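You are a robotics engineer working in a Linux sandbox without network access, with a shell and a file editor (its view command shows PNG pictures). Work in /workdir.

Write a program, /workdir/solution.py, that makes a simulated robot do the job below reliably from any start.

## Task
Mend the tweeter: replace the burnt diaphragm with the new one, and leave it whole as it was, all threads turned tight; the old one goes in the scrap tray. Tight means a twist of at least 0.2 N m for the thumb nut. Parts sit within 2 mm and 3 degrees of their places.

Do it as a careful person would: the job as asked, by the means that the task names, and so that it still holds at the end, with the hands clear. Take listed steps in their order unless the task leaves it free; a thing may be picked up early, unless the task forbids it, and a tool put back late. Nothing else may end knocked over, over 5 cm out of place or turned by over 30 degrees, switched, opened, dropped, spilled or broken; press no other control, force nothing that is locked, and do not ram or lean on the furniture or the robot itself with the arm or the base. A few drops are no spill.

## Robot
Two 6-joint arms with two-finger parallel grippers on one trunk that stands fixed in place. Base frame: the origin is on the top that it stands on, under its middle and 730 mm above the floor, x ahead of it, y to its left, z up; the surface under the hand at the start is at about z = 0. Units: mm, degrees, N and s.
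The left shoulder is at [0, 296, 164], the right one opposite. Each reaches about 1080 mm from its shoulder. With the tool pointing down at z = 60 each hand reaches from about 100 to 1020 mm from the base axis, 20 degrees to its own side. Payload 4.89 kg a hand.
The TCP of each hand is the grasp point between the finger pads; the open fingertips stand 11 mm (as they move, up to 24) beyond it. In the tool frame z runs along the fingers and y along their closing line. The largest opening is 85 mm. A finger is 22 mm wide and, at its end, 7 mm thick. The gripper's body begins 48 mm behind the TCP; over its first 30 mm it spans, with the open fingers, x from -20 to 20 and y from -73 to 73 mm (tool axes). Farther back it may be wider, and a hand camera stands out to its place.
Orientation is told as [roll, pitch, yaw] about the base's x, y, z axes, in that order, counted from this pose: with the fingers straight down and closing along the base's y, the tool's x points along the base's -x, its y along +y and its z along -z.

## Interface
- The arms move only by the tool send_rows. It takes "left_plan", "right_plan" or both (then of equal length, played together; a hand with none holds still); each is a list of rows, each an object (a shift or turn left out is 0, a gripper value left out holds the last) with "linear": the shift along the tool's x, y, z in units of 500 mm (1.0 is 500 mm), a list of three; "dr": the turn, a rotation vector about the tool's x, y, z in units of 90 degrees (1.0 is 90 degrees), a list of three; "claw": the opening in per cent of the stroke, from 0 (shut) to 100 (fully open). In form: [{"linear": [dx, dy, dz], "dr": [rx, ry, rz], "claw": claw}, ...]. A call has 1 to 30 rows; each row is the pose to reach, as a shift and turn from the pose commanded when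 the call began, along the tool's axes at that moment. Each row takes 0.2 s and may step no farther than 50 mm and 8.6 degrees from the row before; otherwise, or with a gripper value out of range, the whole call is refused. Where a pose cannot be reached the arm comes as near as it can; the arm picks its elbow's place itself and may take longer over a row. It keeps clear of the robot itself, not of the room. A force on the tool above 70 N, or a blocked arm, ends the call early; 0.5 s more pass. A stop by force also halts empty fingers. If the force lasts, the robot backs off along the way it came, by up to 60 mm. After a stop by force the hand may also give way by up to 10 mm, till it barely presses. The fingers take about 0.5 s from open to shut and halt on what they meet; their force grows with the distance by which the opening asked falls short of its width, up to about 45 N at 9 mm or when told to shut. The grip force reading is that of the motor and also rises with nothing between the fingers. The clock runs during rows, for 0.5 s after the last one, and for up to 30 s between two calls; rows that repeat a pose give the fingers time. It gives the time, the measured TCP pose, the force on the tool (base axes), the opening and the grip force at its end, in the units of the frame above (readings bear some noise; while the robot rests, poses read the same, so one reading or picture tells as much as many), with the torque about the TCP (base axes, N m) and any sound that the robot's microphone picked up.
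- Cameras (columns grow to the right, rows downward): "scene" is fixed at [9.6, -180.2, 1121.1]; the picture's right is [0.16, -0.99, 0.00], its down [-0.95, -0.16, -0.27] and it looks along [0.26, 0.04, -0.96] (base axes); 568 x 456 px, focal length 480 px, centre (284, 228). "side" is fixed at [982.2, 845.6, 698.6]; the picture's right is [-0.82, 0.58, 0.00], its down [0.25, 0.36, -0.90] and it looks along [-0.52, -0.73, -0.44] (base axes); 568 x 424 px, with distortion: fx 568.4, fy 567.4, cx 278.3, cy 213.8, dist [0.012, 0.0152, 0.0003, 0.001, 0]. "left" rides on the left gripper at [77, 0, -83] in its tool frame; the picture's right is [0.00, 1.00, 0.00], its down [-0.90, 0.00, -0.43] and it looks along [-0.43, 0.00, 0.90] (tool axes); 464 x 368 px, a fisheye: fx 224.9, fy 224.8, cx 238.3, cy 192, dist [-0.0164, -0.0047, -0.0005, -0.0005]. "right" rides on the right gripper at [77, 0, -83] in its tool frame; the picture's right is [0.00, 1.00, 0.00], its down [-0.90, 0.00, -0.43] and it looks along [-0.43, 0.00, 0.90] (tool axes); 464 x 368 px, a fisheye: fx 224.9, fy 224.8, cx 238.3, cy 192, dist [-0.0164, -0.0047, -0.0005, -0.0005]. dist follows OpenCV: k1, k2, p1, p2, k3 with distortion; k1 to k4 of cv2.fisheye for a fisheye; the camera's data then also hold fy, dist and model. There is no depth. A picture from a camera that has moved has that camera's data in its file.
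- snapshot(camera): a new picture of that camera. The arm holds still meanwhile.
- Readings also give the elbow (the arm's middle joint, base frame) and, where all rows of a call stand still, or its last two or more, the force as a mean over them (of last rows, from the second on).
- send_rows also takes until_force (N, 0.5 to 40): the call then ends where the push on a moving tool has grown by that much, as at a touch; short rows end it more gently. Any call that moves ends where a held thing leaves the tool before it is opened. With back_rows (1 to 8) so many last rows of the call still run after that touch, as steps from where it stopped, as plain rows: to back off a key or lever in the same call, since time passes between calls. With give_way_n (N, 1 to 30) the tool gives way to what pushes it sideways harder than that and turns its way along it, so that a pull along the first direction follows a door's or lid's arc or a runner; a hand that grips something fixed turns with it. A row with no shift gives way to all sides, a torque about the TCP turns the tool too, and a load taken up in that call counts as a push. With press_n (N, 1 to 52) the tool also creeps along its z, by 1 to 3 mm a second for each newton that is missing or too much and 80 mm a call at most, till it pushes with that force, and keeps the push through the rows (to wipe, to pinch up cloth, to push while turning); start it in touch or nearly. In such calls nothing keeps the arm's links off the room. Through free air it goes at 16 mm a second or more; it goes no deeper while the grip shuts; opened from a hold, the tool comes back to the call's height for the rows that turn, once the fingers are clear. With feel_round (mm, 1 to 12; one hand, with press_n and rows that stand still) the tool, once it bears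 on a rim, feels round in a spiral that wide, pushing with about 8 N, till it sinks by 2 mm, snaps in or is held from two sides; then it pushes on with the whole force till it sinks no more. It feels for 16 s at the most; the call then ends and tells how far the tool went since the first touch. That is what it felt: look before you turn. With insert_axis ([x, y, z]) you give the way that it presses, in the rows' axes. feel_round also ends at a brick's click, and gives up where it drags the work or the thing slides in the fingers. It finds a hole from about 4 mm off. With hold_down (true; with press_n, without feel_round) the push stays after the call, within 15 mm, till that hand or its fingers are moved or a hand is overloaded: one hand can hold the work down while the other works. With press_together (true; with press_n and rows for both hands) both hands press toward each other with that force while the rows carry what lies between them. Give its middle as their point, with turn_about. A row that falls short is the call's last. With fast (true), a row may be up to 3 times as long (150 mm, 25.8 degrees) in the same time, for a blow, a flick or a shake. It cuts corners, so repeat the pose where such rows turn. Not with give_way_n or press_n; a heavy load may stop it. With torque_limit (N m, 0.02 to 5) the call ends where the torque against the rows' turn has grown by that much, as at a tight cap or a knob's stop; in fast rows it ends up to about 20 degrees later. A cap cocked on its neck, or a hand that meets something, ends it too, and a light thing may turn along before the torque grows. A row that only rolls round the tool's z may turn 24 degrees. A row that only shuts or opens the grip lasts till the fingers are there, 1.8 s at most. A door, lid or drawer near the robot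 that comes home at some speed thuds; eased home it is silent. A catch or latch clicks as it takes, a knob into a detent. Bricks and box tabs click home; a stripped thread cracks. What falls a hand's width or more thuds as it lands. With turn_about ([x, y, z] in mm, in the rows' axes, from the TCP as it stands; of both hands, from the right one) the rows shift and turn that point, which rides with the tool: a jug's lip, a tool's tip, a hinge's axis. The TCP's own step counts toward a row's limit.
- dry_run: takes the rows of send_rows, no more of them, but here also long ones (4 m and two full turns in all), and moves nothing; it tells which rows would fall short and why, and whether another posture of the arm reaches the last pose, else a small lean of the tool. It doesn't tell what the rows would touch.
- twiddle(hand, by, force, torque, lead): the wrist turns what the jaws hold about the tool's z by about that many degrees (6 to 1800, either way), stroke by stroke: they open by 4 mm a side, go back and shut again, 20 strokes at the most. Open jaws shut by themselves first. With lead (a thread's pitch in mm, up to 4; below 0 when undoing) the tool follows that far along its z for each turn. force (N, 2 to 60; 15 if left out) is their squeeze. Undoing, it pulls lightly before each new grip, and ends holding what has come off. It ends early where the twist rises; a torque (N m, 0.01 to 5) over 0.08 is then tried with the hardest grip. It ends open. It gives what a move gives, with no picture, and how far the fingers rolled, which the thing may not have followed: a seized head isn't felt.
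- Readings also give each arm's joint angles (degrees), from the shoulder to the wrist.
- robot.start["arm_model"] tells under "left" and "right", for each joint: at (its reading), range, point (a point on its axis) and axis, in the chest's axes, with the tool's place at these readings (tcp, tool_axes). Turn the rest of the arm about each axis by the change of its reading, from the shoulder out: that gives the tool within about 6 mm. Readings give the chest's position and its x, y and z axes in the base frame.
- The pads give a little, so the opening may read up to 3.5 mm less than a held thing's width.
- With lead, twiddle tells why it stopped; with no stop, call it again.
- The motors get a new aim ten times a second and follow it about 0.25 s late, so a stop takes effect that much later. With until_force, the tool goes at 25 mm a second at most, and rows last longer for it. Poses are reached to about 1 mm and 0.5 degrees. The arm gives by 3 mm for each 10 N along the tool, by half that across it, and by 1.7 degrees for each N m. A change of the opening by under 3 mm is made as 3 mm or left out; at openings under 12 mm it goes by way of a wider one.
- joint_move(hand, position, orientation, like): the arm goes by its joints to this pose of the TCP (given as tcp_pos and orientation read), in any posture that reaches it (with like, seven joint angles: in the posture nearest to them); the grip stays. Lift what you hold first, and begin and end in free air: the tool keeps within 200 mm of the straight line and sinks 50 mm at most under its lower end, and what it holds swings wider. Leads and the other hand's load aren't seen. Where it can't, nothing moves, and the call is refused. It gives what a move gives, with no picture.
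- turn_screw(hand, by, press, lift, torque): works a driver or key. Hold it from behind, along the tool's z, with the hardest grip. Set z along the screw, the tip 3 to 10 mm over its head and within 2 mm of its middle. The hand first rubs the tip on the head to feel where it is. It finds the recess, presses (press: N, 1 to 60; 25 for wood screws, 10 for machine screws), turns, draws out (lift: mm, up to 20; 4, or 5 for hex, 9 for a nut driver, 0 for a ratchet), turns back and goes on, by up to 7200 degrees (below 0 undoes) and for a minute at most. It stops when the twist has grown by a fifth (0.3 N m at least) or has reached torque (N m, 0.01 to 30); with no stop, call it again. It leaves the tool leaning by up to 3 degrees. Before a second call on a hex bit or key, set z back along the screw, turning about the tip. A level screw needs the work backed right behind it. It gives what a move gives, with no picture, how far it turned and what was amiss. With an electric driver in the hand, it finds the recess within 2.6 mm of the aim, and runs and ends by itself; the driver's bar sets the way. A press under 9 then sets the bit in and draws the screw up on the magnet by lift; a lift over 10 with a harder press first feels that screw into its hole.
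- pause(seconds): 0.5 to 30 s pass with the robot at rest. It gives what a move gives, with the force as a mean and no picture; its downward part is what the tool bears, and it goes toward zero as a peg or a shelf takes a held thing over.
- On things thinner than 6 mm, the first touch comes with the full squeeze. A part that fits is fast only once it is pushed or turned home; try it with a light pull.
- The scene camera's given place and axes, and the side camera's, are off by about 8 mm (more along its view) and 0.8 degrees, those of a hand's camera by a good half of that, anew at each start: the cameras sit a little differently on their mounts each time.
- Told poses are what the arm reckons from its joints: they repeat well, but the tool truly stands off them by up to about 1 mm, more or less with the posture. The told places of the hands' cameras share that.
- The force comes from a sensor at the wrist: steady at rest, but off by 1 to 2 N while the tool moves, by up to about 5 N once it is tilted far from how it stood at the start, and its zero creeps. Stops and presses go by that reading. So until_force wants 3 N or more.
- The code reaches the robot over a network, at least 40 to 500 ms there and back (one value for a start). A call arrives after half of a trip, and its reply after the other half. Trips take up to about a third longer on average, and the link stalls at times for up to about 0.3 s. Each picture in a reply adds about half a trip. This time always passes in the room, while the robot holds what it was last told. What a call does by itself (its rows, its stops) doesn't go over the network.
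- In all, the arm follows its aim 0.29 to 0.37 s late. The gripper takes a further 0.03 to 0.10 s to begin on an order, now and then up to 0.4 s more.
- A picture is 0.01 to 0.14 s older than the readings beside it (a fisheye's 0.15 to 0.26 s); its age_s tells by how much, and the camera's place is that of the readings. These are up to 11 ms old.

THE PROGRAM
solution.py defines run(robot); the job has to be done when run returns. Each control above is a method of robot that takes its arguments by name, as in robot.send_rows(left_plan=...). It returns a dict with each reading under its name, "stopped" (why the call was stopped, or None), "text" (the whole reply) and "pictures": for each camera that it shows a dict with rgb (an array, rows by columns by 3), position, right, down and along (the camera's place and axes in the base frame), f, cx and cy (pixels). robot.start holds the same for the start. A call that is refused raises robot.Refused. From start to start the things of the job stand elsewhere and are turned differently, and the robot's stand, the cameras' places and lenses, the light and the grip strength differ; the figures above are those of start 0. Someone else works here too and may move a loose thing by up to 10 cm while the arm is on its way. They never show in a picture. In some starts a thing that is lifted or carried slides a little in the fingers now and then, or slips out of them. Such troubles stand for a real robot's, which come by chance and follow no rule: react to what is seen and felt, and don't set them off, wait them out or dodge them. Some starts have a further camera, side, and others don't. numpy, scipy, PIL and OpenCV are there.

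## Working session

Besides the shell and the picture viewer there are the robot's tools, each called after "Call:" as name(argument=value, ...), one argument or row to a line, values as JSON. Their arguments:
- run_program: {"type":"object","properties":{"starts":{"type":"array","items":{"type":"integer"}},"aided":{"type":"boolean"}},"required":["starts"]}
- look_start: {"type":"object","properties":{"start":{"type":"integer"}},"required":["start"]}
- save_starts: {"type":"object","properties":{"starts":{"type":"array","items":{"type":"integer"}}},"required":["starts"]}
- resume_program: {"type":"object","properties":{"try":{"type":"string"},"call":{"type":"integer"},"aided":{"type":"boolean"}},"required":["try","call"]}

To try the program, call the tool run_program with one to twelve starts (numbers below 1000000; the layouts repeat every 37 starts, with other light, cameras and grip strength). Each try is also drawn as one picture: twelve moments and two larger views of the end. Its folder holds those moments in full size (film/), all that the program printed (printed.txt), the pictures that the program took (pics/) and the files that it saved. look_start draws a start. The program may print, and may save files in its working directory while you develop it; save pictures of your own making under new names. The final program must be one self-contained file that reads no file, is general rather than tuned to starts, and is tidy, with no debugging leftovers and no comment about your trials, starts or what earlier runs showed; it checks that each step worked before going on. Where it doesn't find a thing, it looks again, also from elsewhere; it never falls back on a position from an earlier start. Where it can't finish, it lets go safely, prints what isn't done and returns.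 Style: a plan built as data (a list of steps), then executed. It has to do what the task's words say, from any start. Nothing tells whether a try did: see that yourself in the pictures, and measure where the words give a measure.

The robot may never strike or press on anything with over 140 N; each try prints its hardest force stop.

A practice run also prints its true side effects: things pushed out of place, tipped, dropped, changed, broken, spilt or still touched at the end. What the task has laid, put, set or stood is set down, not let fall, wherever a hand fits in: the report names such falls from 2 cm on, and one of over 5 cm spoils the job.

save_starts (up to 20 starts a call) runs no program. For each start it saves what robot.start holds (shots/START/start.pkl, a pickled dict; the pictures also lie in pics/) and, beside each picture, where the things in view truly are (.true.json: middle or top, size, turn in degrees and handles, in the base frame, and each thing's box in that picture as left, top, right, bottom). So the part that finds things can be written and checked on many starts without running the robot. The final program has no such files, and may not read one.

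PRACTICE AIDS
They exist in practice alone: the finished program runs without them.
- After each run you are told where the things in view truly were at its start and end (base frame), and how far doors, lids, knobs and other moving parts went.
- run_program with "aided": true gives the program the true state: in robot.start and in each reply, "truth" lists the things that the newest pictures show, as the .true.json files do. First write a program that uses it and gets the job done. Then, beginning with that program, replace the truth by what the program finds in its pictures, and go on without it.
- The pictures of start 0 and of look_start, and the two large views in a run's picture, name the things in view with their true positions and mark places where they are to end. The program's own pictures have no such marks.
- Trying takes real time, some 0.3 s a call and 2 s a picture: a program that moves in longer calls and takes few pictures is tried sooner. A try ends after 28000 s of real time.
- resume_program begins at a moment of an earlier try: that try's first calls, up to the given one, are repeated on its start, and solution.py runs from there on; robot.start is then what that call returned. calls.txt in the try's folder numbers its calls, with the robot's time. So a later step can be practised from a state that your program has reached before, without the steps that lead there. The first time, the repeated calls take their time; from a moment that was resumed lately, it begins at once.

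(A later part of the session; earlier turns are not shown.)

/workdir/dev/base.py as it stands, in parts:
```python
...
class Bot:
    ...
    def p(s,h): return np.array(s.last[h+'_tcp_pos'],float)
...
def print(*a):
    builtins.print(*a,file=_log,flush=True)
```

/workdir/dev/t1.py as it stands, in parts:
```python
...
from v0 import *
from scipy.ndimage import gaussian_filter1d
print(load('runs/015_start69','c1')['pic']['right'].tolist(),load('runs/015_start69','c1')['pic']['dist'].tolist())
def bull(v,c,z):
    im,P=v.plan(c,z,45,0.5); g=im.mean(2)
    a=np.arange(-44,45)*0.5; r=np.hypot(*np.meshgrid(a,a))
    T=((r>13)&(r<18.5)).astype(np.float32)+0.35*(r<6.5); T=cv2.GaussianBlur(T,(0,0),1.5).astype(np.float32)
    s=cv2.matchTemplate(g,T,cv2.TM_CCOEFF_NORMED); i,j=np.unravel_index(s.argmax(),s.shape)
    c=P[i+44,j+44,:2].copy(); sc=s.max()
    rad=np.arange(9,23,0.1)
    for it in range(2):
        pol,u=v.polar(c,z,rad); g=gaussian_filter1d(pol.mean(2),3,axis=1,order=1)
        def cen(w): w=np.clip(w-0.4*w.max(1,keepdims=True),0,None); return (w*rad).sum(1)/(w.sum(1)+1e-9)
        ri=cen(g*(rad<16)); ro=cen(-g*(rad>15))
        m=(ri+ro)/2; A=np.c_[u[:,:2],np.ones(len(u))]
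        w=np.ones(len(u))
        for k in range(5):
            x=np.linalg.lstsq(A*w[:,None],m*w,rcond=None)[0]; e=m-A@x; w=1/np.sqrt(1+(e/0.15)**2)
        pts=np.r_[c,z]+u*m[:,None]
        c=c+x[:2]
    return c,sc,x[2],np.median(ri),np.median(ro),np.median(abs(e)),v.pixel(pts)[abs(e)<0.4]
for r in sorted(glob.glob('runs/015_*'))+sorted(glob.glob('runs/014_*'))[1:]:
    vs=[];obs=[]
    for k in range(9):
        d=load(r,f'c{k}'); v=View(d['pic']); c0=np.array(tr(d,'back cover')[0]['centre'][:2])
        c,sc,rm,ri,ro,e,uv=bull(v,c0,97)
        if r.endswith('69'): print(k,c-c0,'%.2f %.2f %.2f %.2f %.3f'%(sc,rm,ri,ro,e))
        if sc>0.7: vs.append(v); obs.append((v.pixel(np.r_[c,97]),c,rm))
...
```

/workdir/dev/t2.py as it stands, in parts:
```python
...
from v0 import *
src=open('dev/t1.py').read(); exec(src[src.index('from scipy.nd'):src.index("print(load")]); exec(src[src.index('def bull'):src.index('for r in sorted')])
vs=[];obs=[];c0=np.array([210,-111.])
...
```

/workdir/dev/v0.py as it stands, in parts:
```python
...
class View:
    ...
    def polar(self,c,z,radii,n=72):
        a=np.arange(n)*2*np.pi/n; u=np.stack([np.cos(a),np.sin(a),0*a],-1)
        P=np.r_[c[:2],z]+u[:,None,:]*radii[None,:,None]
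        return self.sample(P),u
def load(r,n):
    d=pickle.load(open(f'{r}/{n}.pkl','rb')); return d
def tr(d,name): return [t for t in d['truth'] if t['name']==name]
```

View /workdir/v/a.png

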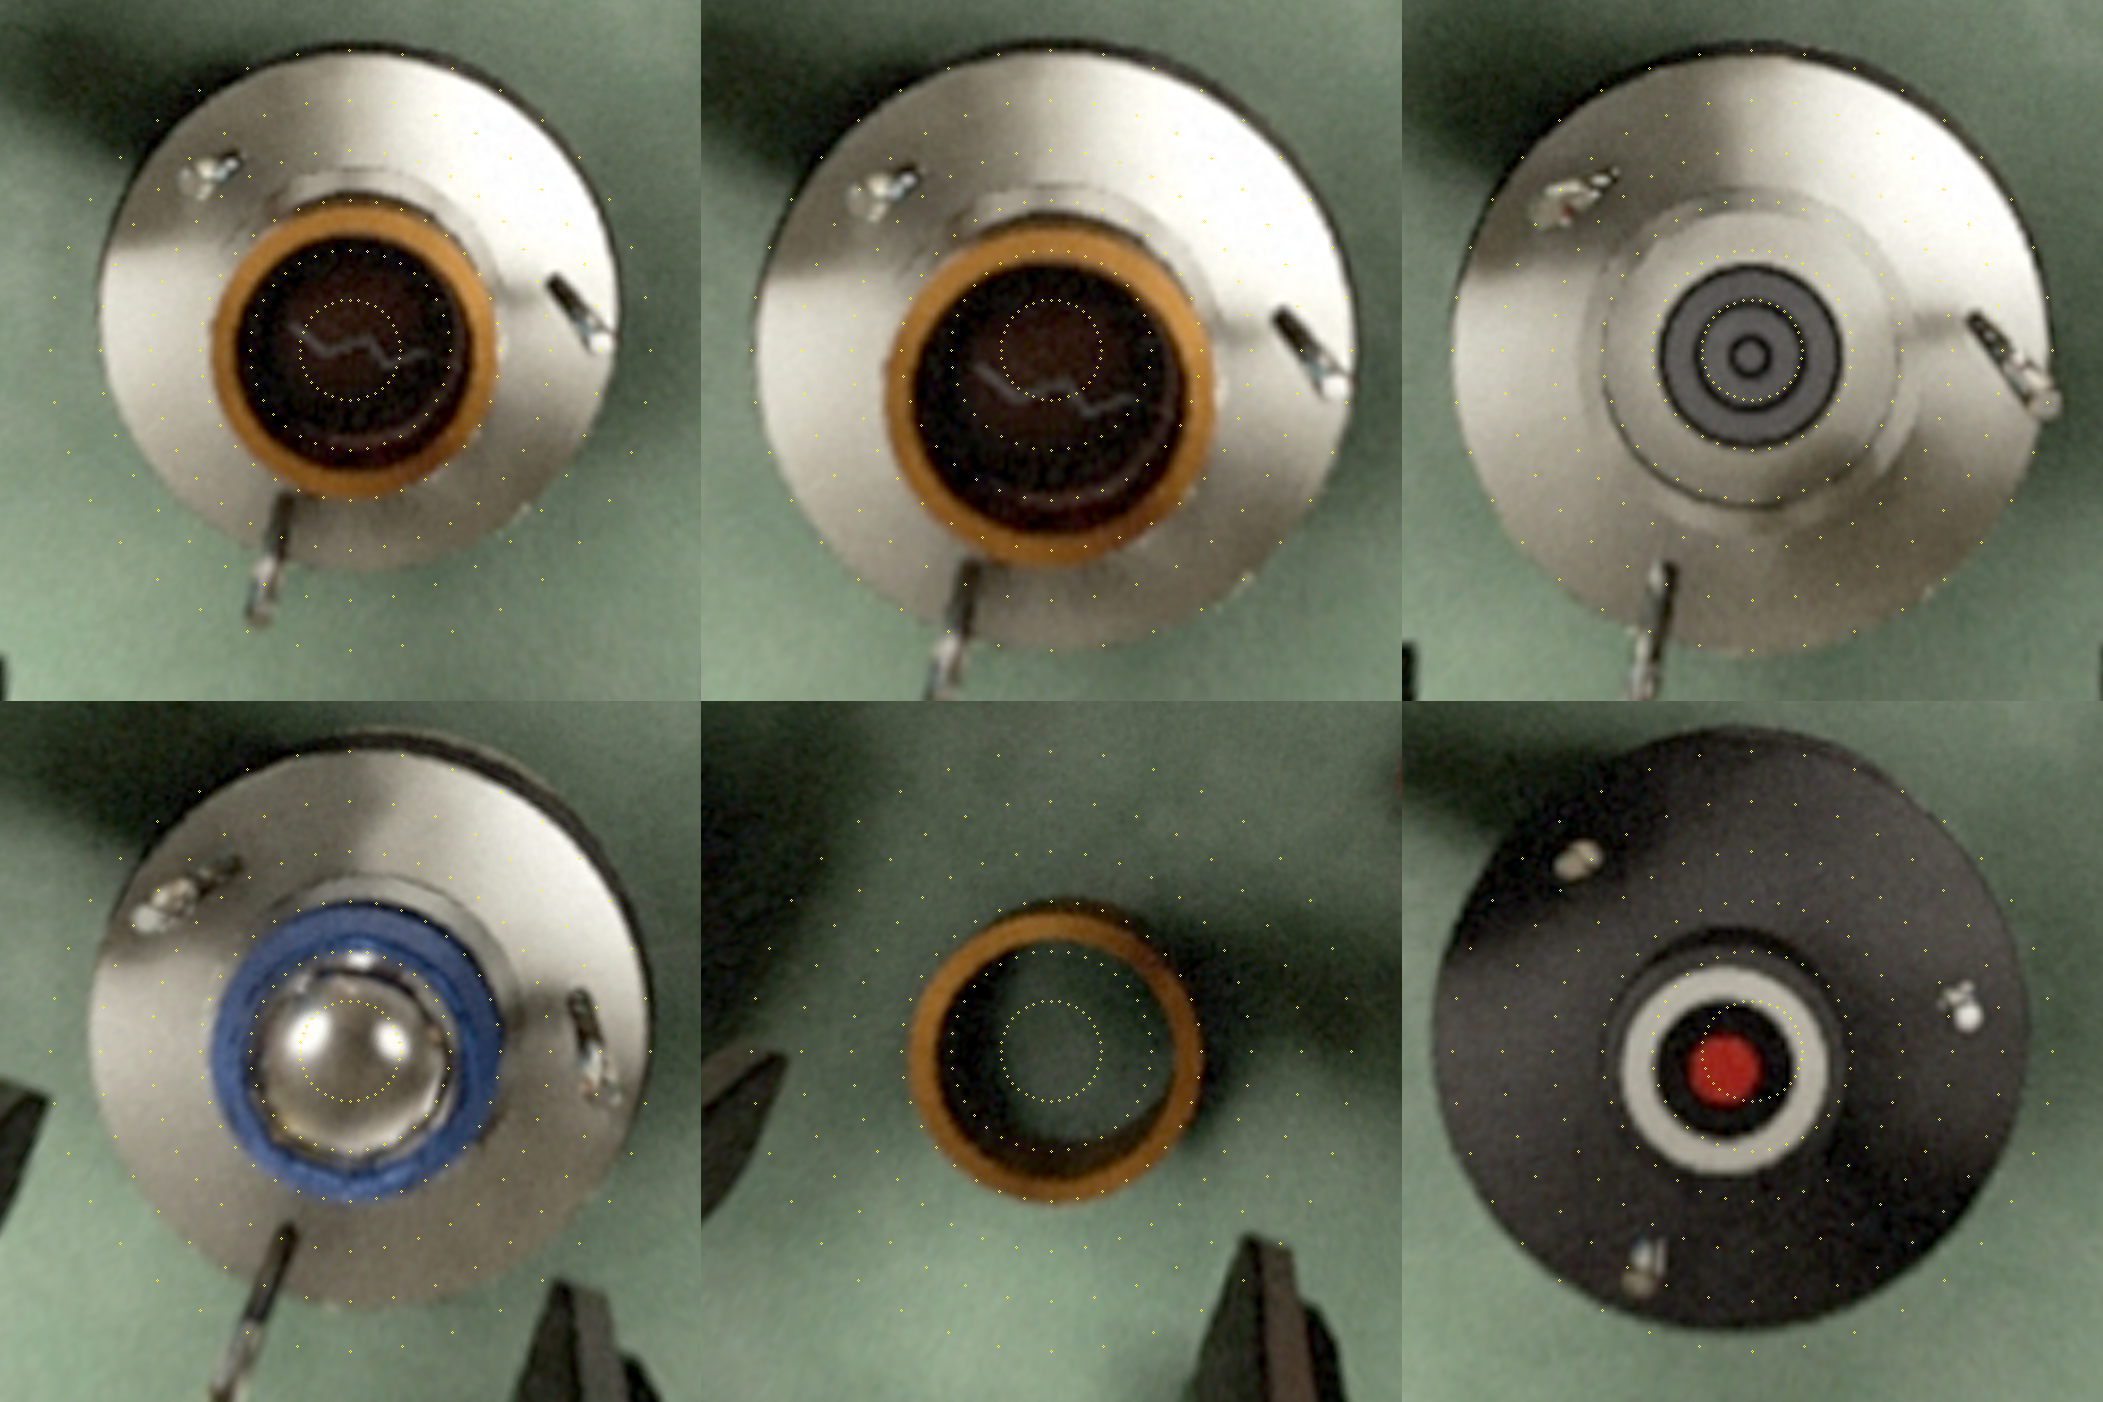

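```bash
cd /workdir; cat > dev/t4.py <<'E'
import sys; sys.path.insert(0,'dev')
from v0 import *
# which exponent makes the light band's width independent of distance?
for r in ['runs/015_start46','runs/015_start68','runs/015_start81','runs/014_start44','runs/014_start404']:
    src=open('dev/t1.py').read(); exec(src[src.index('from scipy.nd'):src.index("print(load")]); exec(src[src.index('def bull'):src.index('for r in sorted')])
    out=[]
    for g in (1,1.5,2.2):
        for k in (4,5):
            d=load(r,f'c{k}'); v=View(d['pic']); c0=np.array(tr(d,'back cover')[0]['centre'][:2]); c,sc,rm,*_=bull(v,c0,97)
            v.rgb=(v.rgb/255)**g; rad=np.arange(0,23,0.05)*rm/15.52; pol,u=v.polar(c,97,rad); p=pol.mean((0,2)); rad=rad*15.52/rm
            lo=p[(rad>9)&(rad<10.5)].mean(); hi=p[(rad>15)&(rad<16)].mean(); lo2=p[(rad>21)&(rad<22)].mean()
            ri=rad[(rad>10)&(p>(lo+hi)/2)][0]; ro=rad[(rad>16)&(p<(lo2+hi)/2)][0]
            q=pol[...,0].mean(0); rd=rad[q<(q[:40].mean()+q[190:200].mean())/2][0]
            out.append('%.2f %.2f %.2f'%(rd,ri,ro))
    print(r,' | '.join(out))
    if r.endswith('68'): print(np.round(p[200:420:5]**(1/2.2)*255))
E
python dev/t4.py
```

```text
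runs/015_start46 5.85 12.85 18.35 | 5.90 12.70 18.55 | 5.80 12.90 18.25 | 5.75 12.85 18.35 | 5.65 13.00 18.10 | 5.55 13.00 18.15
runs/015_start68 5.85 12.80 18.35 | 5.95 12.55 18.65 | 5.75 12.85 18.30 | 5.80 12.70 18.55 | 5.65 12.95 18.20 | 5.60 12.80 18.45
[ 76.  74.  72.  69.  68.  71.  78.  92. 111. 136. 163. 190. 214. 233. 247. 254. 258. 258. 257. 256. 255. 255. 255. 255. 255. 255. 256. 257. 258. 256. 251. 241. 226. 207. 186. 165. 145. 130. 121.
 115. 112. 111. 109. 107.]
runs/015_start81 5.90 12.85 18.35 | 6.00 12.70 18.55 | 5.75 12.95 18.25 | 5.75 12.85 18.35 | 5.60 13.05 18.15 | 5.45 13.05 18.15
runs/014_start44 5.80 12.85 18.30 | 5.85 12.80 18.45 | 5.70 12.95 18.20 | 5.65 12.95 18.30 | 5.55 13.10 18.10 | 5.45 13.15 18.15
runs/014_start404 5.75 13.00 18.15 | 5.70 12.90 18.25 | 5.65 13.10 18.10 | 5.55 13.00 18.15 | 5.50 13.20 18.05 | 5.40 13.10 18.00
```

```bash
cd /workdir; ls; ls dev runs src; cat dev/base.py
```

```text
dev
pics
runs
shots
solution.py
src
start0
v
dev:
base.py
e1.py
e10.py
e11.py
e12.py
e2.py
e3.py
e4.py
e5.py
e6.py
e7.py
e8.py
e9.py
lay.py
mont.py
mount0.npy
t1.py
t2.py
t3.py
t4.py
v0.py

runs:
003_start0
004_start0
005_start0
006_start0
006_start1
006_start2
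007_start0
007_start6
008_start0
009_start0
010_start0
011_start0
012_start0
013_start12
013_start16
013_start17
013_start19
013_start22
013_start31
013_start32
013_start4
013_start5
013_start7
013_start8
013_start9
014_start101
014_start202
014_start303
014_start404
014_start42
014_start44
014_start505
014_start56
015_start46
015_start49
015_start54
015_start68
015_start69
015_start79
015_start81
015_start93

src:
import numpy as np, cv2, pickle, json, time
from scipy.spatial.transform import Rotation as Rot
np.set_printoptions(precision=2,suppress=True,linewidth=200)
R0=np.diag([-1.,1.,-1.])
def rot(rpy): return Rot.from_euler('xyz',rpy,degrees=True).as_matrix()@R0
def down(yaw): return rot([0,0,yaw])
class Bot:
    def __init__(s,robot):
        s.r=robot; s.last=robot.start; s.t0=time.time()
        s.cmd={h:(s.p(h),s.R(h)) for h in('left','right')} if 'left_tcp_pos' in s.last else None
        if s.cmd is None:
            s.last=robot.pause(seconds=0.5); s.cmd={h:(s.p(h),s.R(h)) for h in('left','right')}
    def take(s,rep,show=False):
        if 'left_tcp_pos' in rep: s.last=rep
        if show: print('\n'.join(l for l in rep['text'].split('\n') if not l.startswith(('right_','chest','left_elbow'))))
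        elif rep.get('stopped'): print('STOPPED',rep['stopped'])
        return rep
    def p(s,h): return np.array(s.last[h+'_tcp_pos'],float)
    def R(s,h): return rot(s.last[h+'_orientation'])
    def f(s,h): return np.array(s.last[h+'_ft_force'],float)
    def sync(s,h): s.cmd[h]=(s.p(h),s.R(h))
    def st(s,h,tag=''):
        l=s.last; p,R=s.cmd[h]
        print(tag,'t',l['time'],'rt %.0f'%(time.time()-s.t0),l[h+'_tcp_pos'],l[h+'_orientation'],'err',s.p(h)-p,Rot.from_matrix(s.R(h)@R.T).as_rotvec(degrees=True),'F',l.get(h+'_mean force',l[h+'_ft_force']),'T',l[h+'_wrist_torque'],'w',l[h+'_grip_width'],'gf',l[h+'_finger_force'],'J6',l[h+'_joint angles'][-1],l.get('stopped') or '',l.get('sound',''))
    def send(s,h,poses,show=False,**kw):
        p0,Ra=s.cmd[h]; out=[]
        for p,R,claw in poses:
            d=Ra.T@(np.array(p,float)-p0); rv=Rot.from_matrix(Ra.T@R).as_rotvec(degrees=True)
            r={'linear':list(map(float,d/500)),'dr':list(map(float,rv/90))}
            if claw is not None: r['claw']=float(claw/85*100)
            out.append(r)
        rep=s.take(s.r.send_rows(**{h+'_plan':out},**kw),show)
        s.cmd[h]=(np.array(poses[-1][0],float),poses[-1][1])
        if rep.get('stopped') or 'press_n' in kw: s.sync(h)
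        return rep
    def move(s,h,p,R=None,step=45,claw=None,show=False,hold=0,**kw):
        p=np.array(p,float)
        p0,Ra=s.cmd[h]
        if R is None: R=Ra
        rv=Rot.from_matrix(Ra.T@R).as_rotvec(degrees=True)
        n=int(max(1,np.ceil(np.linalg.norm(p-p0)/step),np.ceil(np.linalg.norm(rv)/8.4)))
        poses=[(p0+(p-p0)*i/n,Ra@Rot.from_rotvec(rv*i/n,degrees=True).as_matrix(),claw) for i in range(1,n+1)]
        poses+=[poses[-1]]*hold
        for i in range(0,len(poses),30):
            rep=s.send(h,poses[i:i+30],show,**kw)
            if rep.get('stopped'): break
        return rep
    def grip(s,h,w,n=1,show=False):
        return s.take(s.r.send_rows(**{h+'_plan':[{'claw':float(w/85*100)}]*n}),show)
    def roll(s,h,ang,dz=0,step=24,show=False,**kw):
        n=int(np.ceil(abs(ang)/step-1e-9))
        rows=[{'linear':[0,0,dz*i/n/500],'dr':[0,0,ang*i/n/90]} for i in range(1,n+1)]
        rep=s.take(s.r.send_rows(**{h+'_plan':rows},**kw),show)
        p,R=s.cmd[h]
        s.cmd[h]=(p+R[:,2]*dz,R@Rot.from_euler('z',ang,degrees=True).as_matrix())
        if rep.get('stopped') or 'press_n' in kw: s.sync(h)
        return rep
    def pause(s,t): return s.take(s.r.pause(seconds=t))
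    def snap(s,cam,name=None):
        rep=s.r.snapshot(camera=cam)
        pic=rep['pictures'][cam]
        if name:
            pickle.dump({'pic':pic,'truth':rep.get('truth'),'state':{k:v for k,v in s.last.items() if k not in('pictures','truth')}},open(f'{name}.pkl','wb'))
        s.rep=rep
        return pic
CAM=np.array([77.,0,-83]); ALONG=np.array([-0.4297,0,0.9030])
def look_pose(target,dist,R):
    return np.array(target,float)-R@(CAM+dist*ALONG)
def things(rep,name):
    return [x for x in rep['truth'] if x['name']==name]
def brief(rep,*names):
    print('   TRUTH',[(x['name'],x['centre'],x['yaw'],x['tilt']) for x in rep['truth'] if any(n in x['name'] for n in names) and 'yaw' in x and 'centre' in x])
_log=open('log.txt','w')
import builtins
def print(*a):
    builtins.print(*a,file=_log,flush=True)
```

```bash
cd /workdir; cat dev/e12.py; cat dev/v0.py; cat dev/t1.py
```

```text
def dry(b,h,poses):
    p0,Ra=b.cmd[h]; out=[]
    for p,R in poses:
        d=Ra.T@(np.array(p,float)-p0); rv=Rot.from_matrix(Ra.T@R).as_rotvec(degrees=True)
        out.append({'linear':list(map(float,d/500)),'dr':list(map(float,rv/90))})
    return b.r.dry_run(**{h+'_plan':out})['text']
def swing(b,target=-110):
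    h='left'; am=b.r.start['arm_model'][h]; c=np.array(am['point'][0][:2])
    p,R=b.cmd[h]; b.move(h,[p[0],p[1],max(p[2],340)])
    p,R=b.cmd[h]; d=-(target-b.last[h+'_joint angles'][0]); n=int(np.ceil(abs(d)/4.0)); poses=[]
    r0=np.linalg.norm(p[:2]-c)
    for i in range(1,n+1):
        Q=Rot.from_euler('z',d*i/n,degrees=True).as_matrix()
        q=Q@np.r_[p[:2]-c,0]*(r0+(480-r0)*i/n)/r0; poses.append((np.r_[c+q[:2],p[2]],Q@R,None))
    for i in range(0,n,30): b.send(h,poses[i:i+30])
    b.st(h,'swung'); print(b.last[h+'_joint angles'])
def run(robot):
    b=Bot(robot); h='right'
    swing(b); b.snap('left','leftcam')
    p=b.p(h); b.move(h,[p[0],p[1],max(330,p[2])]); b.move(h,[300,0,330],down(0),hold=1); b.snap(h,'survey0'); b.st(h,'survey')
    allt=robot.start['truth']+b.rep['truth']
    G=lambda n:[t for t in allt if t['name']==n][0]
    m=G('tweeter magnet'); c=np.array(m['centre'][:2])
    b.snap('scene','scene'); brief(b.rep,'magnet','nut')
    b.move(h,[330,-130,330],down(0),hold=1); b.snap(h,'survey1')
    b.move(h,[*c,250],down(-30),hold=1); b.snap(h,'c0'); b.st(h,'c0')
    for k in range(3):
        a=np.radians(m['yaw']+90+120*k); n=c+46*np.array([np.cos(a),np.sin(a)])
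        print('nut',n,dry(b,h,[([*n,123],down(-30-15*i)) for i in range(0,10)]))
        print('nut',n,dry(b,h,[([*n,123],down(-30+15*i)) for i in range(0,17)]))
    for y in range(-120,181,60):
        print('centre',y,dry(b,h,[([*c,200],down(-30)),([*c,200],down((y-30)/2)),([*c,73],down(y))]))
    b.move(h,[*c,150],down(-30),hold=1); b.snap(h,'c1'); b.st(h,'c1')
    for i,y in enumerate((-110,50)):
        b.move(h,[*c,150],down(y),hold=1); b.snap(h,f'c{2+i}'); b.st(h,'c')
    b.move(h,[*c,150],down(0))
    for i,(o,z,y) in enumerate((((77,0),150,0),((77,0),250,0),((50,70),180,0),((77,-50),180,0),((20,0),150,0))):
        b.move(h,[*(c+o),z],down(y),hold=1); b.snap(h,f'c{4+i}'); b.st(h,'c')
    d=np.array(G('diaphragm')['centre'][:2])
    b.move(h,[*d,200],down(0),hold=1); b.snap(h,'d0')
    b.move(h,[*(d+[60,0]),110],hold=1); b.snap(h,'d1')
    b.move(h,[*d,70],hold=1); b.snap(h,'d2')
    b.move(h,[*d,29],hold=1); b.snap(h,'d3'); b.st(h,'d3'); b.move(h,[*d,200])
    s=np.array(G('scrap tray')['centre'][:2])
    b.move(h,[*(s+[77,0]),200],hold=1); b.snap(h,'s0'); b.st(h,'s0')
    b.move(h,[*s,130],hold=1); b.snap(h,'s1'); b.st(h,'s1')
    print('scrap',dry(b,h,[([*s,29],down(0))]))
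    b.snap('scene'); brief(b.rep,'magnet','nut')
import numpy as np, cv2, pickle, glob
from scipy.optimize import least_squares
from scipy.spatial.transform import Rotation
np.set_printoptions(precision=2,suppress=True,linewidth=200)
class View:
    def __init__(self, pic, mount=np.zeros(6), gains=np.ones(3)):
        self.pic=pic
        self.rgb=pic['rgb'].astype(np.float32)*np.float32(gains)
        self.place(mount)
    def place(self,mount):
        pic=self.pic
        told=Rotation.from_matrix(np.column_stack([pic['right'],pic['down'],pic['along']])).as_matrix()
        self.eye=np.asarray(pic['position'],float)+told@mount[:3]
        self.axes=told@Rotation.from_rotvec(mount[3:],degrees=True).as_matrix()
    def pixel(self,points):
        q=(points-self.eye)@self.axes; pic=self.pic
        r=np.hypot(q[...,0],q[...,1])+1e-9
        t=np.arctan2(r,q[...,2]); k=pic['dist']
        s=t*(1+t**2*(k[0]+t**2*(k[1]+t**2*(k[2]+t**2*k[3]))))/r
        return np.stack([pic['cx']+pic['f']*s*q[...,0],pic['cy']+pic['fy']*s*q[...,1]],-1)
    def sample(self,points,img=None):
        uv=self.pixel(points).astype(np.float32)
        return cv2.remap(self.rgb if img is None else img,uv[...,0],uv[...,1],cv2.INTER_CUBIC)
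    def plan(self,c,z,half,res):
        a=np.arange(-half,half+res/2,res); X,Y=np.meshgrid(c[0]+a,c[1]+a,indexing='ij')
        P=np.stack([X,Y,np.full_like(X,z)],-1)
        return self.sample(P),P
    def polar(self,c,z,radii,n=72):
        a=np.arange(n)*2*np.pi/n; u=np.stack([np.cos(a),np.sin(a),0*a],-1)
        P=np.r_[c[:2],z]+u[:,None,:]*radii[None,:,None]
        return self.sample(P),u
def load(r,n):
    d=pickle.load(open(f'{r}/{n}.pkl','rb')); return d
def tr(d,name): return [t for t in d['truth'] if t['name']==name]
import sys; sys.path.insert(0,'dev')
from v0 import *
from scipy.ndimage import gaussian_filter1d
print(load('runs/015_start69','c1')['pic']['right'].tolist(),load('runs/015_start69','c1')['pic']['dist'].tolist())
def bull(v,c,z):
    im,P=v.plan(c,z,45,0.5); g=im.mean(2)
    a=np.arange(-44,45)*0.5; r=np.hypot(*np.meshgrid(a,a))
    T=((r>13)&(r<18.5)).astype(np.float32)+0.35*(r<6.5); T=cv2.GaussianBlur(T,(0,0),1.5).astype(np.float32)
    s=cv2.matchTemplate(g,T,cv2.TM_CCOEFF_NORMED); i,j=np.unravel_index(s.argmax(),s.shape)
    c=P[i+44,j+44,:2].copy(); sc=s.max()
    rad=np.arange(9,23,0.1)
    for it in range(2):
        pol,u=v.polar(c,z,rad); g=gaussian_filter1d(pol.mean(2),3,axis=1,order=1)
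        def cen(w): w=np.clip(w-0.4*w.max(1,keepdims=True),0,None); return (w*rad).sum(1)/(w.sum(1)+1e-9)
        ri=cen(g*(rad<16)); ro=cen(-g*(rad>15))
        m=(ri+ro)/2; A=np.c_[u[:,:2],np.ones(len(u))]
        w=np.ones(len(u))
        for k in range(5):
            x=np.linalg.lstsq(A*w[:,None],m*w,rcond=None)[0]; e=m-A@x; w=1/np.sqrt(1+(e/0.15)**2)
        pts=np.r_[c,z]+u*m[:,None]
        c=c+x[:2]
    return c,sc,x[2],np.median(ri),np.median(ro),np.median(abs(e)),v.pixel(pts)[abs(e)<0.4]
for r in sorted(glob.glob('runs/015_*'))+sorted(glob.glob('runs/014_*'))[1:]:
    vs=[];obs=[]
    for k in range(9):
        d=load(r,f'c{k}'); v=View(d['pic']); c0=np.array(tr(d,'back cover')[0]['centre'][:2])
        c,sc,rm,ri,ro,e,uv=bull(v,c0,97)
        if r.endswith('69'): print(k,c-c0,'%.2f %.2f %.2f %.2f %.3f'%(sc,rm,ri,ro,e))
        if sc>0.7: vs.append(v); obs.append((v.pixel(np.r_[c,97]),c,rm))
    def res(x):
        out=[]
        for v,(uv,c,rm) in zip(vs,obs):
            v.place(x[:6]); out+=list(v.pixel(np.r_[x[6:8],97])-uv)
        return np.r_[np.array(out)/0.3,x[:3]/4,x[3:6]/0.5]
    s=least_squares(res,np.r_[np.zeros(6),c0],loss='soft_l1'); e=res(s.x)[:-6]*0.3
    cov=np.linalg.inv(s.jac.T@s.jac)
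    rms=[bull(v,c0,97)[2] for v in vs]
    print(r[5:],len(vs),s.x[:6],s.x[6:]-c0,'px rms %.2f max %.2f'%(e.std(),abs(e).max()),'sd',np.sqrt(np.diag(cov)),'r %.2f %.2f'%(np.mean(rms),np.std(rms)))
```

```bash
cd /workdir; cat dev/e10.py; cat dev/mont.py; cat dev/lay.py; python3 dev/lay.py
```

```text
def run(robot):
    b=Bot(robot)
    h='left'
    b.st(h,'begin'); b.grip(h,0)
    p=b.p(h)
    b.roll(h,b.last['left_joint angles'][-1]-158); b.st(h,'turned')
    b.move(h,[p[0],p[1],137],step=3,hold=2); b.st(h,'above'); b.snap(h,'n0'); brief(b.rep,'nut','magnet')
    b.move(h,[p[0],p[1],124],step=1,until_force=3); b.st(h,'touch'); b.snap(h,'n1'); brief(b.rep,'nut','magnet')
    b.take(b.r.send_rows(left_plan=[{}]*2,press_n=6,feel_round=2)); b.sync(h); b.st(h,'felt')
    for k in range(10):
        b.roll(h,312,dz=312/360,torque_limit=0.15); b.st(h,f'screw {k}'); st=b.last.get('stopped')
        b.snap(h); brief(b.rep,'nut','magnet')
        if st: print(b.last['text']); break
        if k<3:
            b.move(h,b.cmd[h][0]+[0,0,2],hold=2); b.st(h,'pull'); b.move(h,b.cmd[h][0]-[0,0,2])
        b.grip(h,34); b.roll(h,-312); b.grip(h,0); b.st(h,'regrip')
    b.pause(0.5); b.st(h,'rest')
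    b.grip(h,34); b.roll(h,b.last['left_joint angles'][-1]-120); b.grip(h,0); b.st(h,'regrip')
    for k in range(20):
        b.roll(h,2,step=2); b.st(h,f'tight {k}')
        if abs(b.last['left_wrist_torque'][2])>0.7: break
        if k%3==0: b.snap(h); brief(b.rep,'nut','magnet')
    b.pause(0.5); b.st(h,'rest')
    b.snap(h); brief(b.rep,'nut','magnet')
    b.grip(h,40); b.move(h,b.cmd[h][0]+[0,0,50])
import sys,pickle,cv2,numpy as np
# usage: mont.py out scale cols files...
out,sc,cols=sys.argv[1],float(sys.argv[2]),int(sys.argv[3])
ims=[]
for f in sys.argv[4:]:
    im=pickle.load(open(f,'rb'))['pic']['rgb'][:,:,::-1] if f.endswith('pkl') else cv2.imread(f)
    im=cv2.resize(np.ascontiguousarray(im),None,fx=sc,fy=sc,interpolation=cv2.INTER_CUBIC)
    cv2.putText(im,f.split('/')[-1],(5,15),0,0.5,(0,255,255),1)
    ims.append(im)
H=max(i.shape[0] for i in ims);W=max(i.shape[1] for i in ims)
ims=[cv2.copyMakeBorder(i,0,H-i.shape[0],0,W-i.shape[1],0) for i in ims]
while len(ims)%cols: ims.append(np.zeros_like(ims[0]))
cv2.imwrite(out,np.vstack([np.hstack(ims[i:i+cols]) for i in range(0,len(ims),cols)]))
import json,pickle,numpy as np
names=set()
for s in range(37):
    th={}
    for c in ['scene','side','left','right']:
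        for t in json.load(open(f'shots/{s}/pics/000_{c}.true.json'))['things']:
            th.setdefault(t['name'],[]); 
            if not any(u.get('centre',u.get('top'))==t.get('centre',t.get('top')) for u in th[t['name']]): th[t['name']].append(t)
    names|=set(th)
    d=pickle.load(open(f'shots/{s}/start.pkl','rb'))
    g=lambda n:(th[n][0].get('centre',th[n][0].get('top')),th[n][0].get('yaw')) if n in th else None
    m=g('tweeter magnet'); L=th['tweeter leaflet'][0]
    a=np.radians(L['yaw']); u=np.array([np.cos(a),np.sin(a)]); n=np.array([-u[1],u[0]])
    dd=np.array(m[0][:2])-L['centre'][:2]
    print(s,'mag',[int(x) for x in m[0]],int(m[1]),'leaf',[int(x) for x in L['centre'][:2]],L['size'],int(L['yaw']),'d %.0f %.0f'%(abs(dd@n)-L['size'][1]/2,dd@u),'dia',g('diaphragm')[0],'scrap',(g('scrap tray') or g('scrap'))[0][:2],'L',d['left_tcp_pos'],'J1',d['left_joint angles'][0],d['right_joint angles'][0], th['tweeter magnet'][0]['size'])
print(names)
print(d['arm_model'])
0 mag [210, -111, 45] -108 leaf [594, 27] [420.0, 193.0, 265.0] -89 d 290 131 dia [395.0, 188.0, 15.0] scrap [216.0, 189.0] L [560.1, 31.2, 329.7] J1 25.6 -23.3 [127.0, 127.0, 89.0]
1 mag [211, -103, 45] -72 leaf [594, 30] [420.0, 193.0, 265.0] -90 d 286 133 dia [401.0, 182.0, 15.0] scrap [245.0, 187.0] L [545.2, 130.7, 279.6] J1 17.0 -18.4 [127.0, 127.0, 89.0]
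2 mag [208, -34, 45] -20 leaf [594, 30] [420.0, 193.0, 265.0] -90 d 290 64 dia [416.0, 185.0, 15.0] scrap [237.0, 197.0] L [563.5, 291.4, 282.2] J1 -0.6 11.8 [127.0, 127.0, 89.0]
3 mag [235, -109, 45] -79 leaf [587, 45] [420.0, 193.0, 265.0] -90 d 256 154 dia [400.0, 164.0, 15.0] scrap [209.0, 152.0] L [558.1, 58.9, 361.9] J1 23.3 -14.7 [127.0, 127.0, 89.0]
4 mag [136, -103, 45] -100 leaf [592, 30] [420.0, 193.0, 265.0] -90 d 360 133 dia [393.0, 177.0, 15.0] scrap [235.0, 225.0] L [561.0, -3.8, 337.2] J1 28.4 -25.1 [127.0, 127.0, 89.0]
5 mag [188, -170, 45] -35 leaf [594, 30] [420.0, 193.0, 265.0] -90 d 310 200 dia [401.0, 215.0, 15.0] scrap [227.0, 163.0] L [384.7, -50.3, 357.2] J1 41.8 -31.5 [127.0, 127.0, 89.0]
6 mag [341, -16, 45] -69 leaf [594, 24] [420.0, 193.0, 265.0] -89 d 157 36 dia [405.0, 159.0, 15.0] scrap [187.0, 174.0] L [549.5, 241.0, 344.2] J1 5.2 13.9 [127.0, 127.0, 89.0]
7 mag [167, -193, 45] -148 leaf [594, 30] [420.0, 193.0, 265.0] -90 d 330 223 dia [395.0, 163.0, 15.0] scrap [202.0, 216.0] L [559.2, -44.5, 314.9] J1 31.6 -47.2 [127.0, 127.0, 89.0]
8 mag [352, -57, 45] -88 leaf [587, 11] [420.0, 193.0, 265.0] -91 d 137 72 dia [394.0, 167.0, 15.0] scrap [205.0, 154.0] L [534.0, 173.2, 348.9] J1 13.0 -10.7 [127.0, 127.0, 89.0]
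9 mag [147, -18, 45] -57 leaf [594, 30] [420.0, 193.0, 265.0] -90 d 350 48 dia [397.0, 165.0, 15.0] scrap [193.0, 206.0] L [513.5, 225.6, 363.3] J1 7.4 9.7 [127.0, 127.0, 89.0]
10 mag [209, -23, 45] -130 leaf [594, 30] [420.0, 193.0, 265.0] -90 d 288 53 dia [407.0, 152.0, 15.0] scrap [220.0, 203.0] L [591.9, 308.9, 293.8] J1 -2.4 10.8 [127.0, 127.0, 89.0]
11 mag [158, -136, 45] -54 leaf [594, 30] [420.0, 193.0, 265.0] -90 d 340 166 dia [411.0, 186.0, 15.0] scrap [216.0, 179.0] L [596.0, 9.7, 279.5] J1 25.9 -34.4 [127.0, 127.0, 89.0]
12 mag [201, 25, 45] -92 leaf [588, 42] [420.0, 193.0, 265.0] -91 d 290 24 dia [398.0, 192.0, 15.0] scrap [178.0, 185.0] L [468.8, 378.0, 289.3] J1 -13.2 22.1 [127.0, 127.0, 89.0]
13 mag [311, -16, 45] -142 leaf [590, 26] [420.0, 193.0, 265.0] -91 d 182 47 dia [397.0, 216.0, 15.0] scrap [222.0, 172.0] L [513.6, 225.8, 301.2] J1 7.4 3.7 [127.0, 127.0, 89.0]
14 mag [226, -81, 45] -131 leaf [594, 30] [420.0, 193.0, 265.0] -90 d 272 111 dia [409.0, 202.0, 15.0] scrap [176.0, 197.0] L [542.1, 145.3, 307.4] J1 15.7 -20.4 [127.0, 127.0, 89.0]
15 mag [333, -46, 45] -86 leaf [589, 32] [420.0, 193.0, 265.0] -88 d 162 69 dia [390.0, 164.0, 15.0] scrap [218.0, 225.0] L [527.6, 191.1, 338.8] J1 11.2 -1.4 [127.0, 127.0, 89.0]
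16 mag [160, -12, 45] -91 leaf [593, 34] [420.0, 193.0, 265.0] -91 d 336 54 dia [401.0, 152.0, 15.0] scrap [209.0, 209.0] L [515.6, 221.5, 369.9] J1 7.9 11.1 [127.0, 127.0, 89.0]
17 mag [396, -37, 45] -109 leaf [590, 43] [420.0, 193.0, 265.0] -90 d 98 80 dia [398.0, 162.0, 15.0] scrap [206.0, 169.0] L [533.8, 172.2, 318.9] J1 13.1 3.9 [127.0, 127.0, 89.0]
18 mag [305, -84, 45] -150 leaf [592, 28] [420.0, 193.0, 265.0] -89 d 192 107 dia [404.0, 167.0, 15.0] scrap [188.0, 161.0] L [587.7, 135.1, 283.5] J1 15.4 -4.1 [127.0, 127.0, 89.0]
19 mag [195, -229, 45] -163 leaf [584, 31] [420.0, 193.0, 265.0] -91 d 288 267 dia [398.0, 160.0, 15.0] scrap [204.0, 175.0] L [468.1, -76.3, 377.2] J1 38.5 -13.4 [127.0, 127.0, 89.0]
20 mag [159, -68, 45] -82 leaf [582, 37] [420.0, 193.0, 265.0] -90 d 326 105 dia [405.0, 160.0, 15.0] scrap [174.0, 147.0] L [556.1, 73.8, 342.2] J1 22.1 -1.8 [127.0, 127.0, 89.0]
21 mag [296, -82, 45] -114 leaf [594, 30] [420.0, 193.0, 265.0] -90 d 202 112 dia [415.0, 194.0, 15.0] scrap [248.0, 187.0] L [538.1, 159.0, 341.3] J1 14.4 -0.9 [127.0, 127.0, 89.0]
22 mag [208, 9, 45] -96 leaf [591, 39] [420.0, 193.0, 265.0] -88 d 287 17 dia [398.0, 154.0, 15.0] scrap [201.0, 170.0] L [516.6, 377.1, 305.3] J1 -11.7 9.3 [127.0, 127.0, 89.0]
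23 mag [294, -123, 45] -97 leaf [594, 30] [420.0, 193.0, 265.0] -90 d 204 153 dia [402.0, 199.0, 15.0] scrap [206.0, 171.0] L [560.7, 11.8, 310.1] J1 27.2 -13.7 [127.0, 127.0, 89.0]
24 mag [248, -39, 45] -73 leaf [589, 34] [420.0, 193.0, 265.0] -90 d 244 73 dia [391.0, 153.0, 15.0] scrap [234.0, 201.0] L [552.8, 285.0, 352.2] J1 0.1 5.4 [127.0, 127.0, 89.0]
25 mag [233, -80, 45] -75 leaf [594, 30] [420.0, 193.0, 265.0] -90 d 264 110 dia [392.0, 169.0, 15.0] scrap [213.0, 181.0] L [542.2, 144.3, 327.5] J1 15.8 -12.3 [127.0, 127.0, 89.0]
26 mag [346, -68, 45] -99 leaf [592, 17] [420.0, 193.0, 265.0] -90 d 150 85 dia [403.0, 174.0, 15.0] scrap [236.0, 188.0] L [530.1, 183.2, 278.7] J1 12.0 0.3 [127.0, 127.0, 89.0]
27 mag [349, -60, 45] -136 leaf [582, 41] [420.0, 193.0, 265.0] -90 d 136 101 dia [405.0, 160.0, 15.0] scrap [256.0, 227.0] L [533.8, 173.9, 374.9] J1 12.9 5.0 [127.0, 127.0, 89.0]
28 mag [294, -87, 45] -48 leaf [585, 18] [420.0, 193.0, 265.0] -90 d 194 105 dia [403.0, 174.0, 15.0] scrap [209.0, 195.0] L [466.7, 88.1, 358.8] J1 24.4 -11.6 [127.0, 127.0, 89.0]
29 mag [289, -94, 45] -47 leaf [594, 30] [420.0, 193.0, 265.0] -90 d 208 124 dia [403.0, 194.0, 15.0] scrap [218.0, 188.0] L [545.2, 132.4, 337.7] J1 16.9 -2.4 [127.0, 127.0, 89.0]
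30 mag [286, -23, 45] -150 leaf [594, 30] [420.0, 193.0, 265.0] -90 d 212 53 dia [399.0, 179.0, 15.0] scrap [220.0, 184.0] L [517.2, 218.0, 288.8] J1 8.3 4.0 [127.0, 127.0, 89.0]
31 mag [147, -154, 45] -123 leaf [594, 30] [420.0, 193.0, 265.0] -90 d 350 184 dia [410.0, 153.0, 15.0] scrap [208.0, 113.0] L [386.8, -34.7, 337.4] J1 40.4 -31.5 [127.0, 127.0, 89.0]
32 mag [118, -114, 45] -95 leaf [594, 30] [420.0, 193.0, 265.0] -90 d 380 144 dia [405.0, 182.0, 15.0] scrap [241.0, 39.0] L [382.5, -64.5, 291.7] J1 43.1 -26.3 [127.0, 127.0, 89.0]
33 mag [313, -18, 45] -116 leaf [592, 27] [420.0, 193.0, 265.0] -91 d 182 50 dia [395.0, 167.0, 15.0] scrap [197.0, 211.0] L [515.6, 220.6, 367.0] J1 8.0 10.9 [127.0, 127.0, 89.0]
34 mag [170, -42, 45] -82 leaf [589, 14] [420.0, 193.0, 265.0] -92 d 320 71 dia [389.0, 166.0, 15.0] scrap [198.0, 223.0] L [535.8, 166.5, 356.1] J1 13.6 -6.4 [127.0, 127.0, 89.0]
35 mag [179, -35, 45] -99 leaf [591, 40] [420.0, 193.0, 265.0] -89 d 317 68 dia [399.0, 175.0, 15.0] scrap [247.0, 215.0] L [536.9, 165.1, 359.0] J1 13.8 6.3 [127.0, 127.0, 89.0]
36 mag [335, -28, 45] -65 leaf [594, 30] [420.0, 193.0, 265.0] -90 d 162 58 dia [408.0, 166.0, 15.0] scrap [237.0, 160.0] L [562.9, 227.6, 287.5] J1 6.5 1.6 [127.0, 127.0, 89.0]
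{'diaphragm', 'tweeter magnet', 'scrap tray', 'duster', 'tweeter leaflet', 'red band t-shirt', 'thumb nut', 'white spares tray', 'back cover', 'scrap'}
{'left': {'at': [6.5, 4.51, 0.01, 94.01, 98.57, 89.95, 6.52], 'range': [[-170.0, 170.0], [-95.0, 112.0], [0.0, 0.0], [2.0, 164.0], [-66.0, 273.0], [-170.0, 170.0], [-175.0, 175.0]], 'point': [[60.0, 420.0, 0.0], [44.4, 282.9, 0.0], [44.4, 282.9, 0.0], [92.4, 409.3, 423.7], [477.6, 365.4, 365.7], [463.2, 239.2, 365.7], [562.7, 227.8, 265.8]], 'axis': [[0.0, 0.0, -1.0], [0.1132, 0.9936, 0.0], [0.0, 0.0, 0.0], [0.1132, 0.9936, 0.0], [-0.1132, -0.9936, 0.0], [0.9936, -0.1132, 0.0009], [-0.0008, 0.001, 1.0]], 'slides': [False, False, False, False, False, False, False], 'tcp': [562.8, 227.7, 123.7], 'tool_axes': [[-1.0, -0.0004, -0.0008], [-0.0004, 1.0, -0.001], [0.0008, -0.001, -1.0]]}, 'right': {'at': [1.59, 3.36, 0.0, 85.52, 88.88, 89.99, 1.59], 'range': [[-170.0, 170.0], [-95.0, 112.0], [0.0, 0.0], [2.0, 164.0], [-66.0, 273.0], [-170.0, 170.0], [-175.0, 175.0]], 'point': [[60.0, -420.0, 0.0], [56.2, -282.1, 0.0], [56.2, -282.1, 0.0], [84.7, -412.3, 424.3], [476.5, -401.4, 432.0], [472.9, -274.5, 432.0], [572.9, -271.7, 332.0]], 'axis': [[0.0, 0.0, 1.0], [-0.0278, 0.9996, 0.0], [0.0, 0.0, 0.0], [-0.0278, 0.9996, 0.0], [0.0278, -0.9996, 0.0], [-0.9996, -0.0278, 0.0], [0.0, 0.0001, -1.0]], 'slides': [False, False, False, False, False, False, False], 'tcp': [572.9, -271.7, 189.9], 'tool_axes': [[-1.0, -0.0001, 0.0], [-0.0001, 1.0, 0.0001], [0.0, 0.0001, -1.0]]}}
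```

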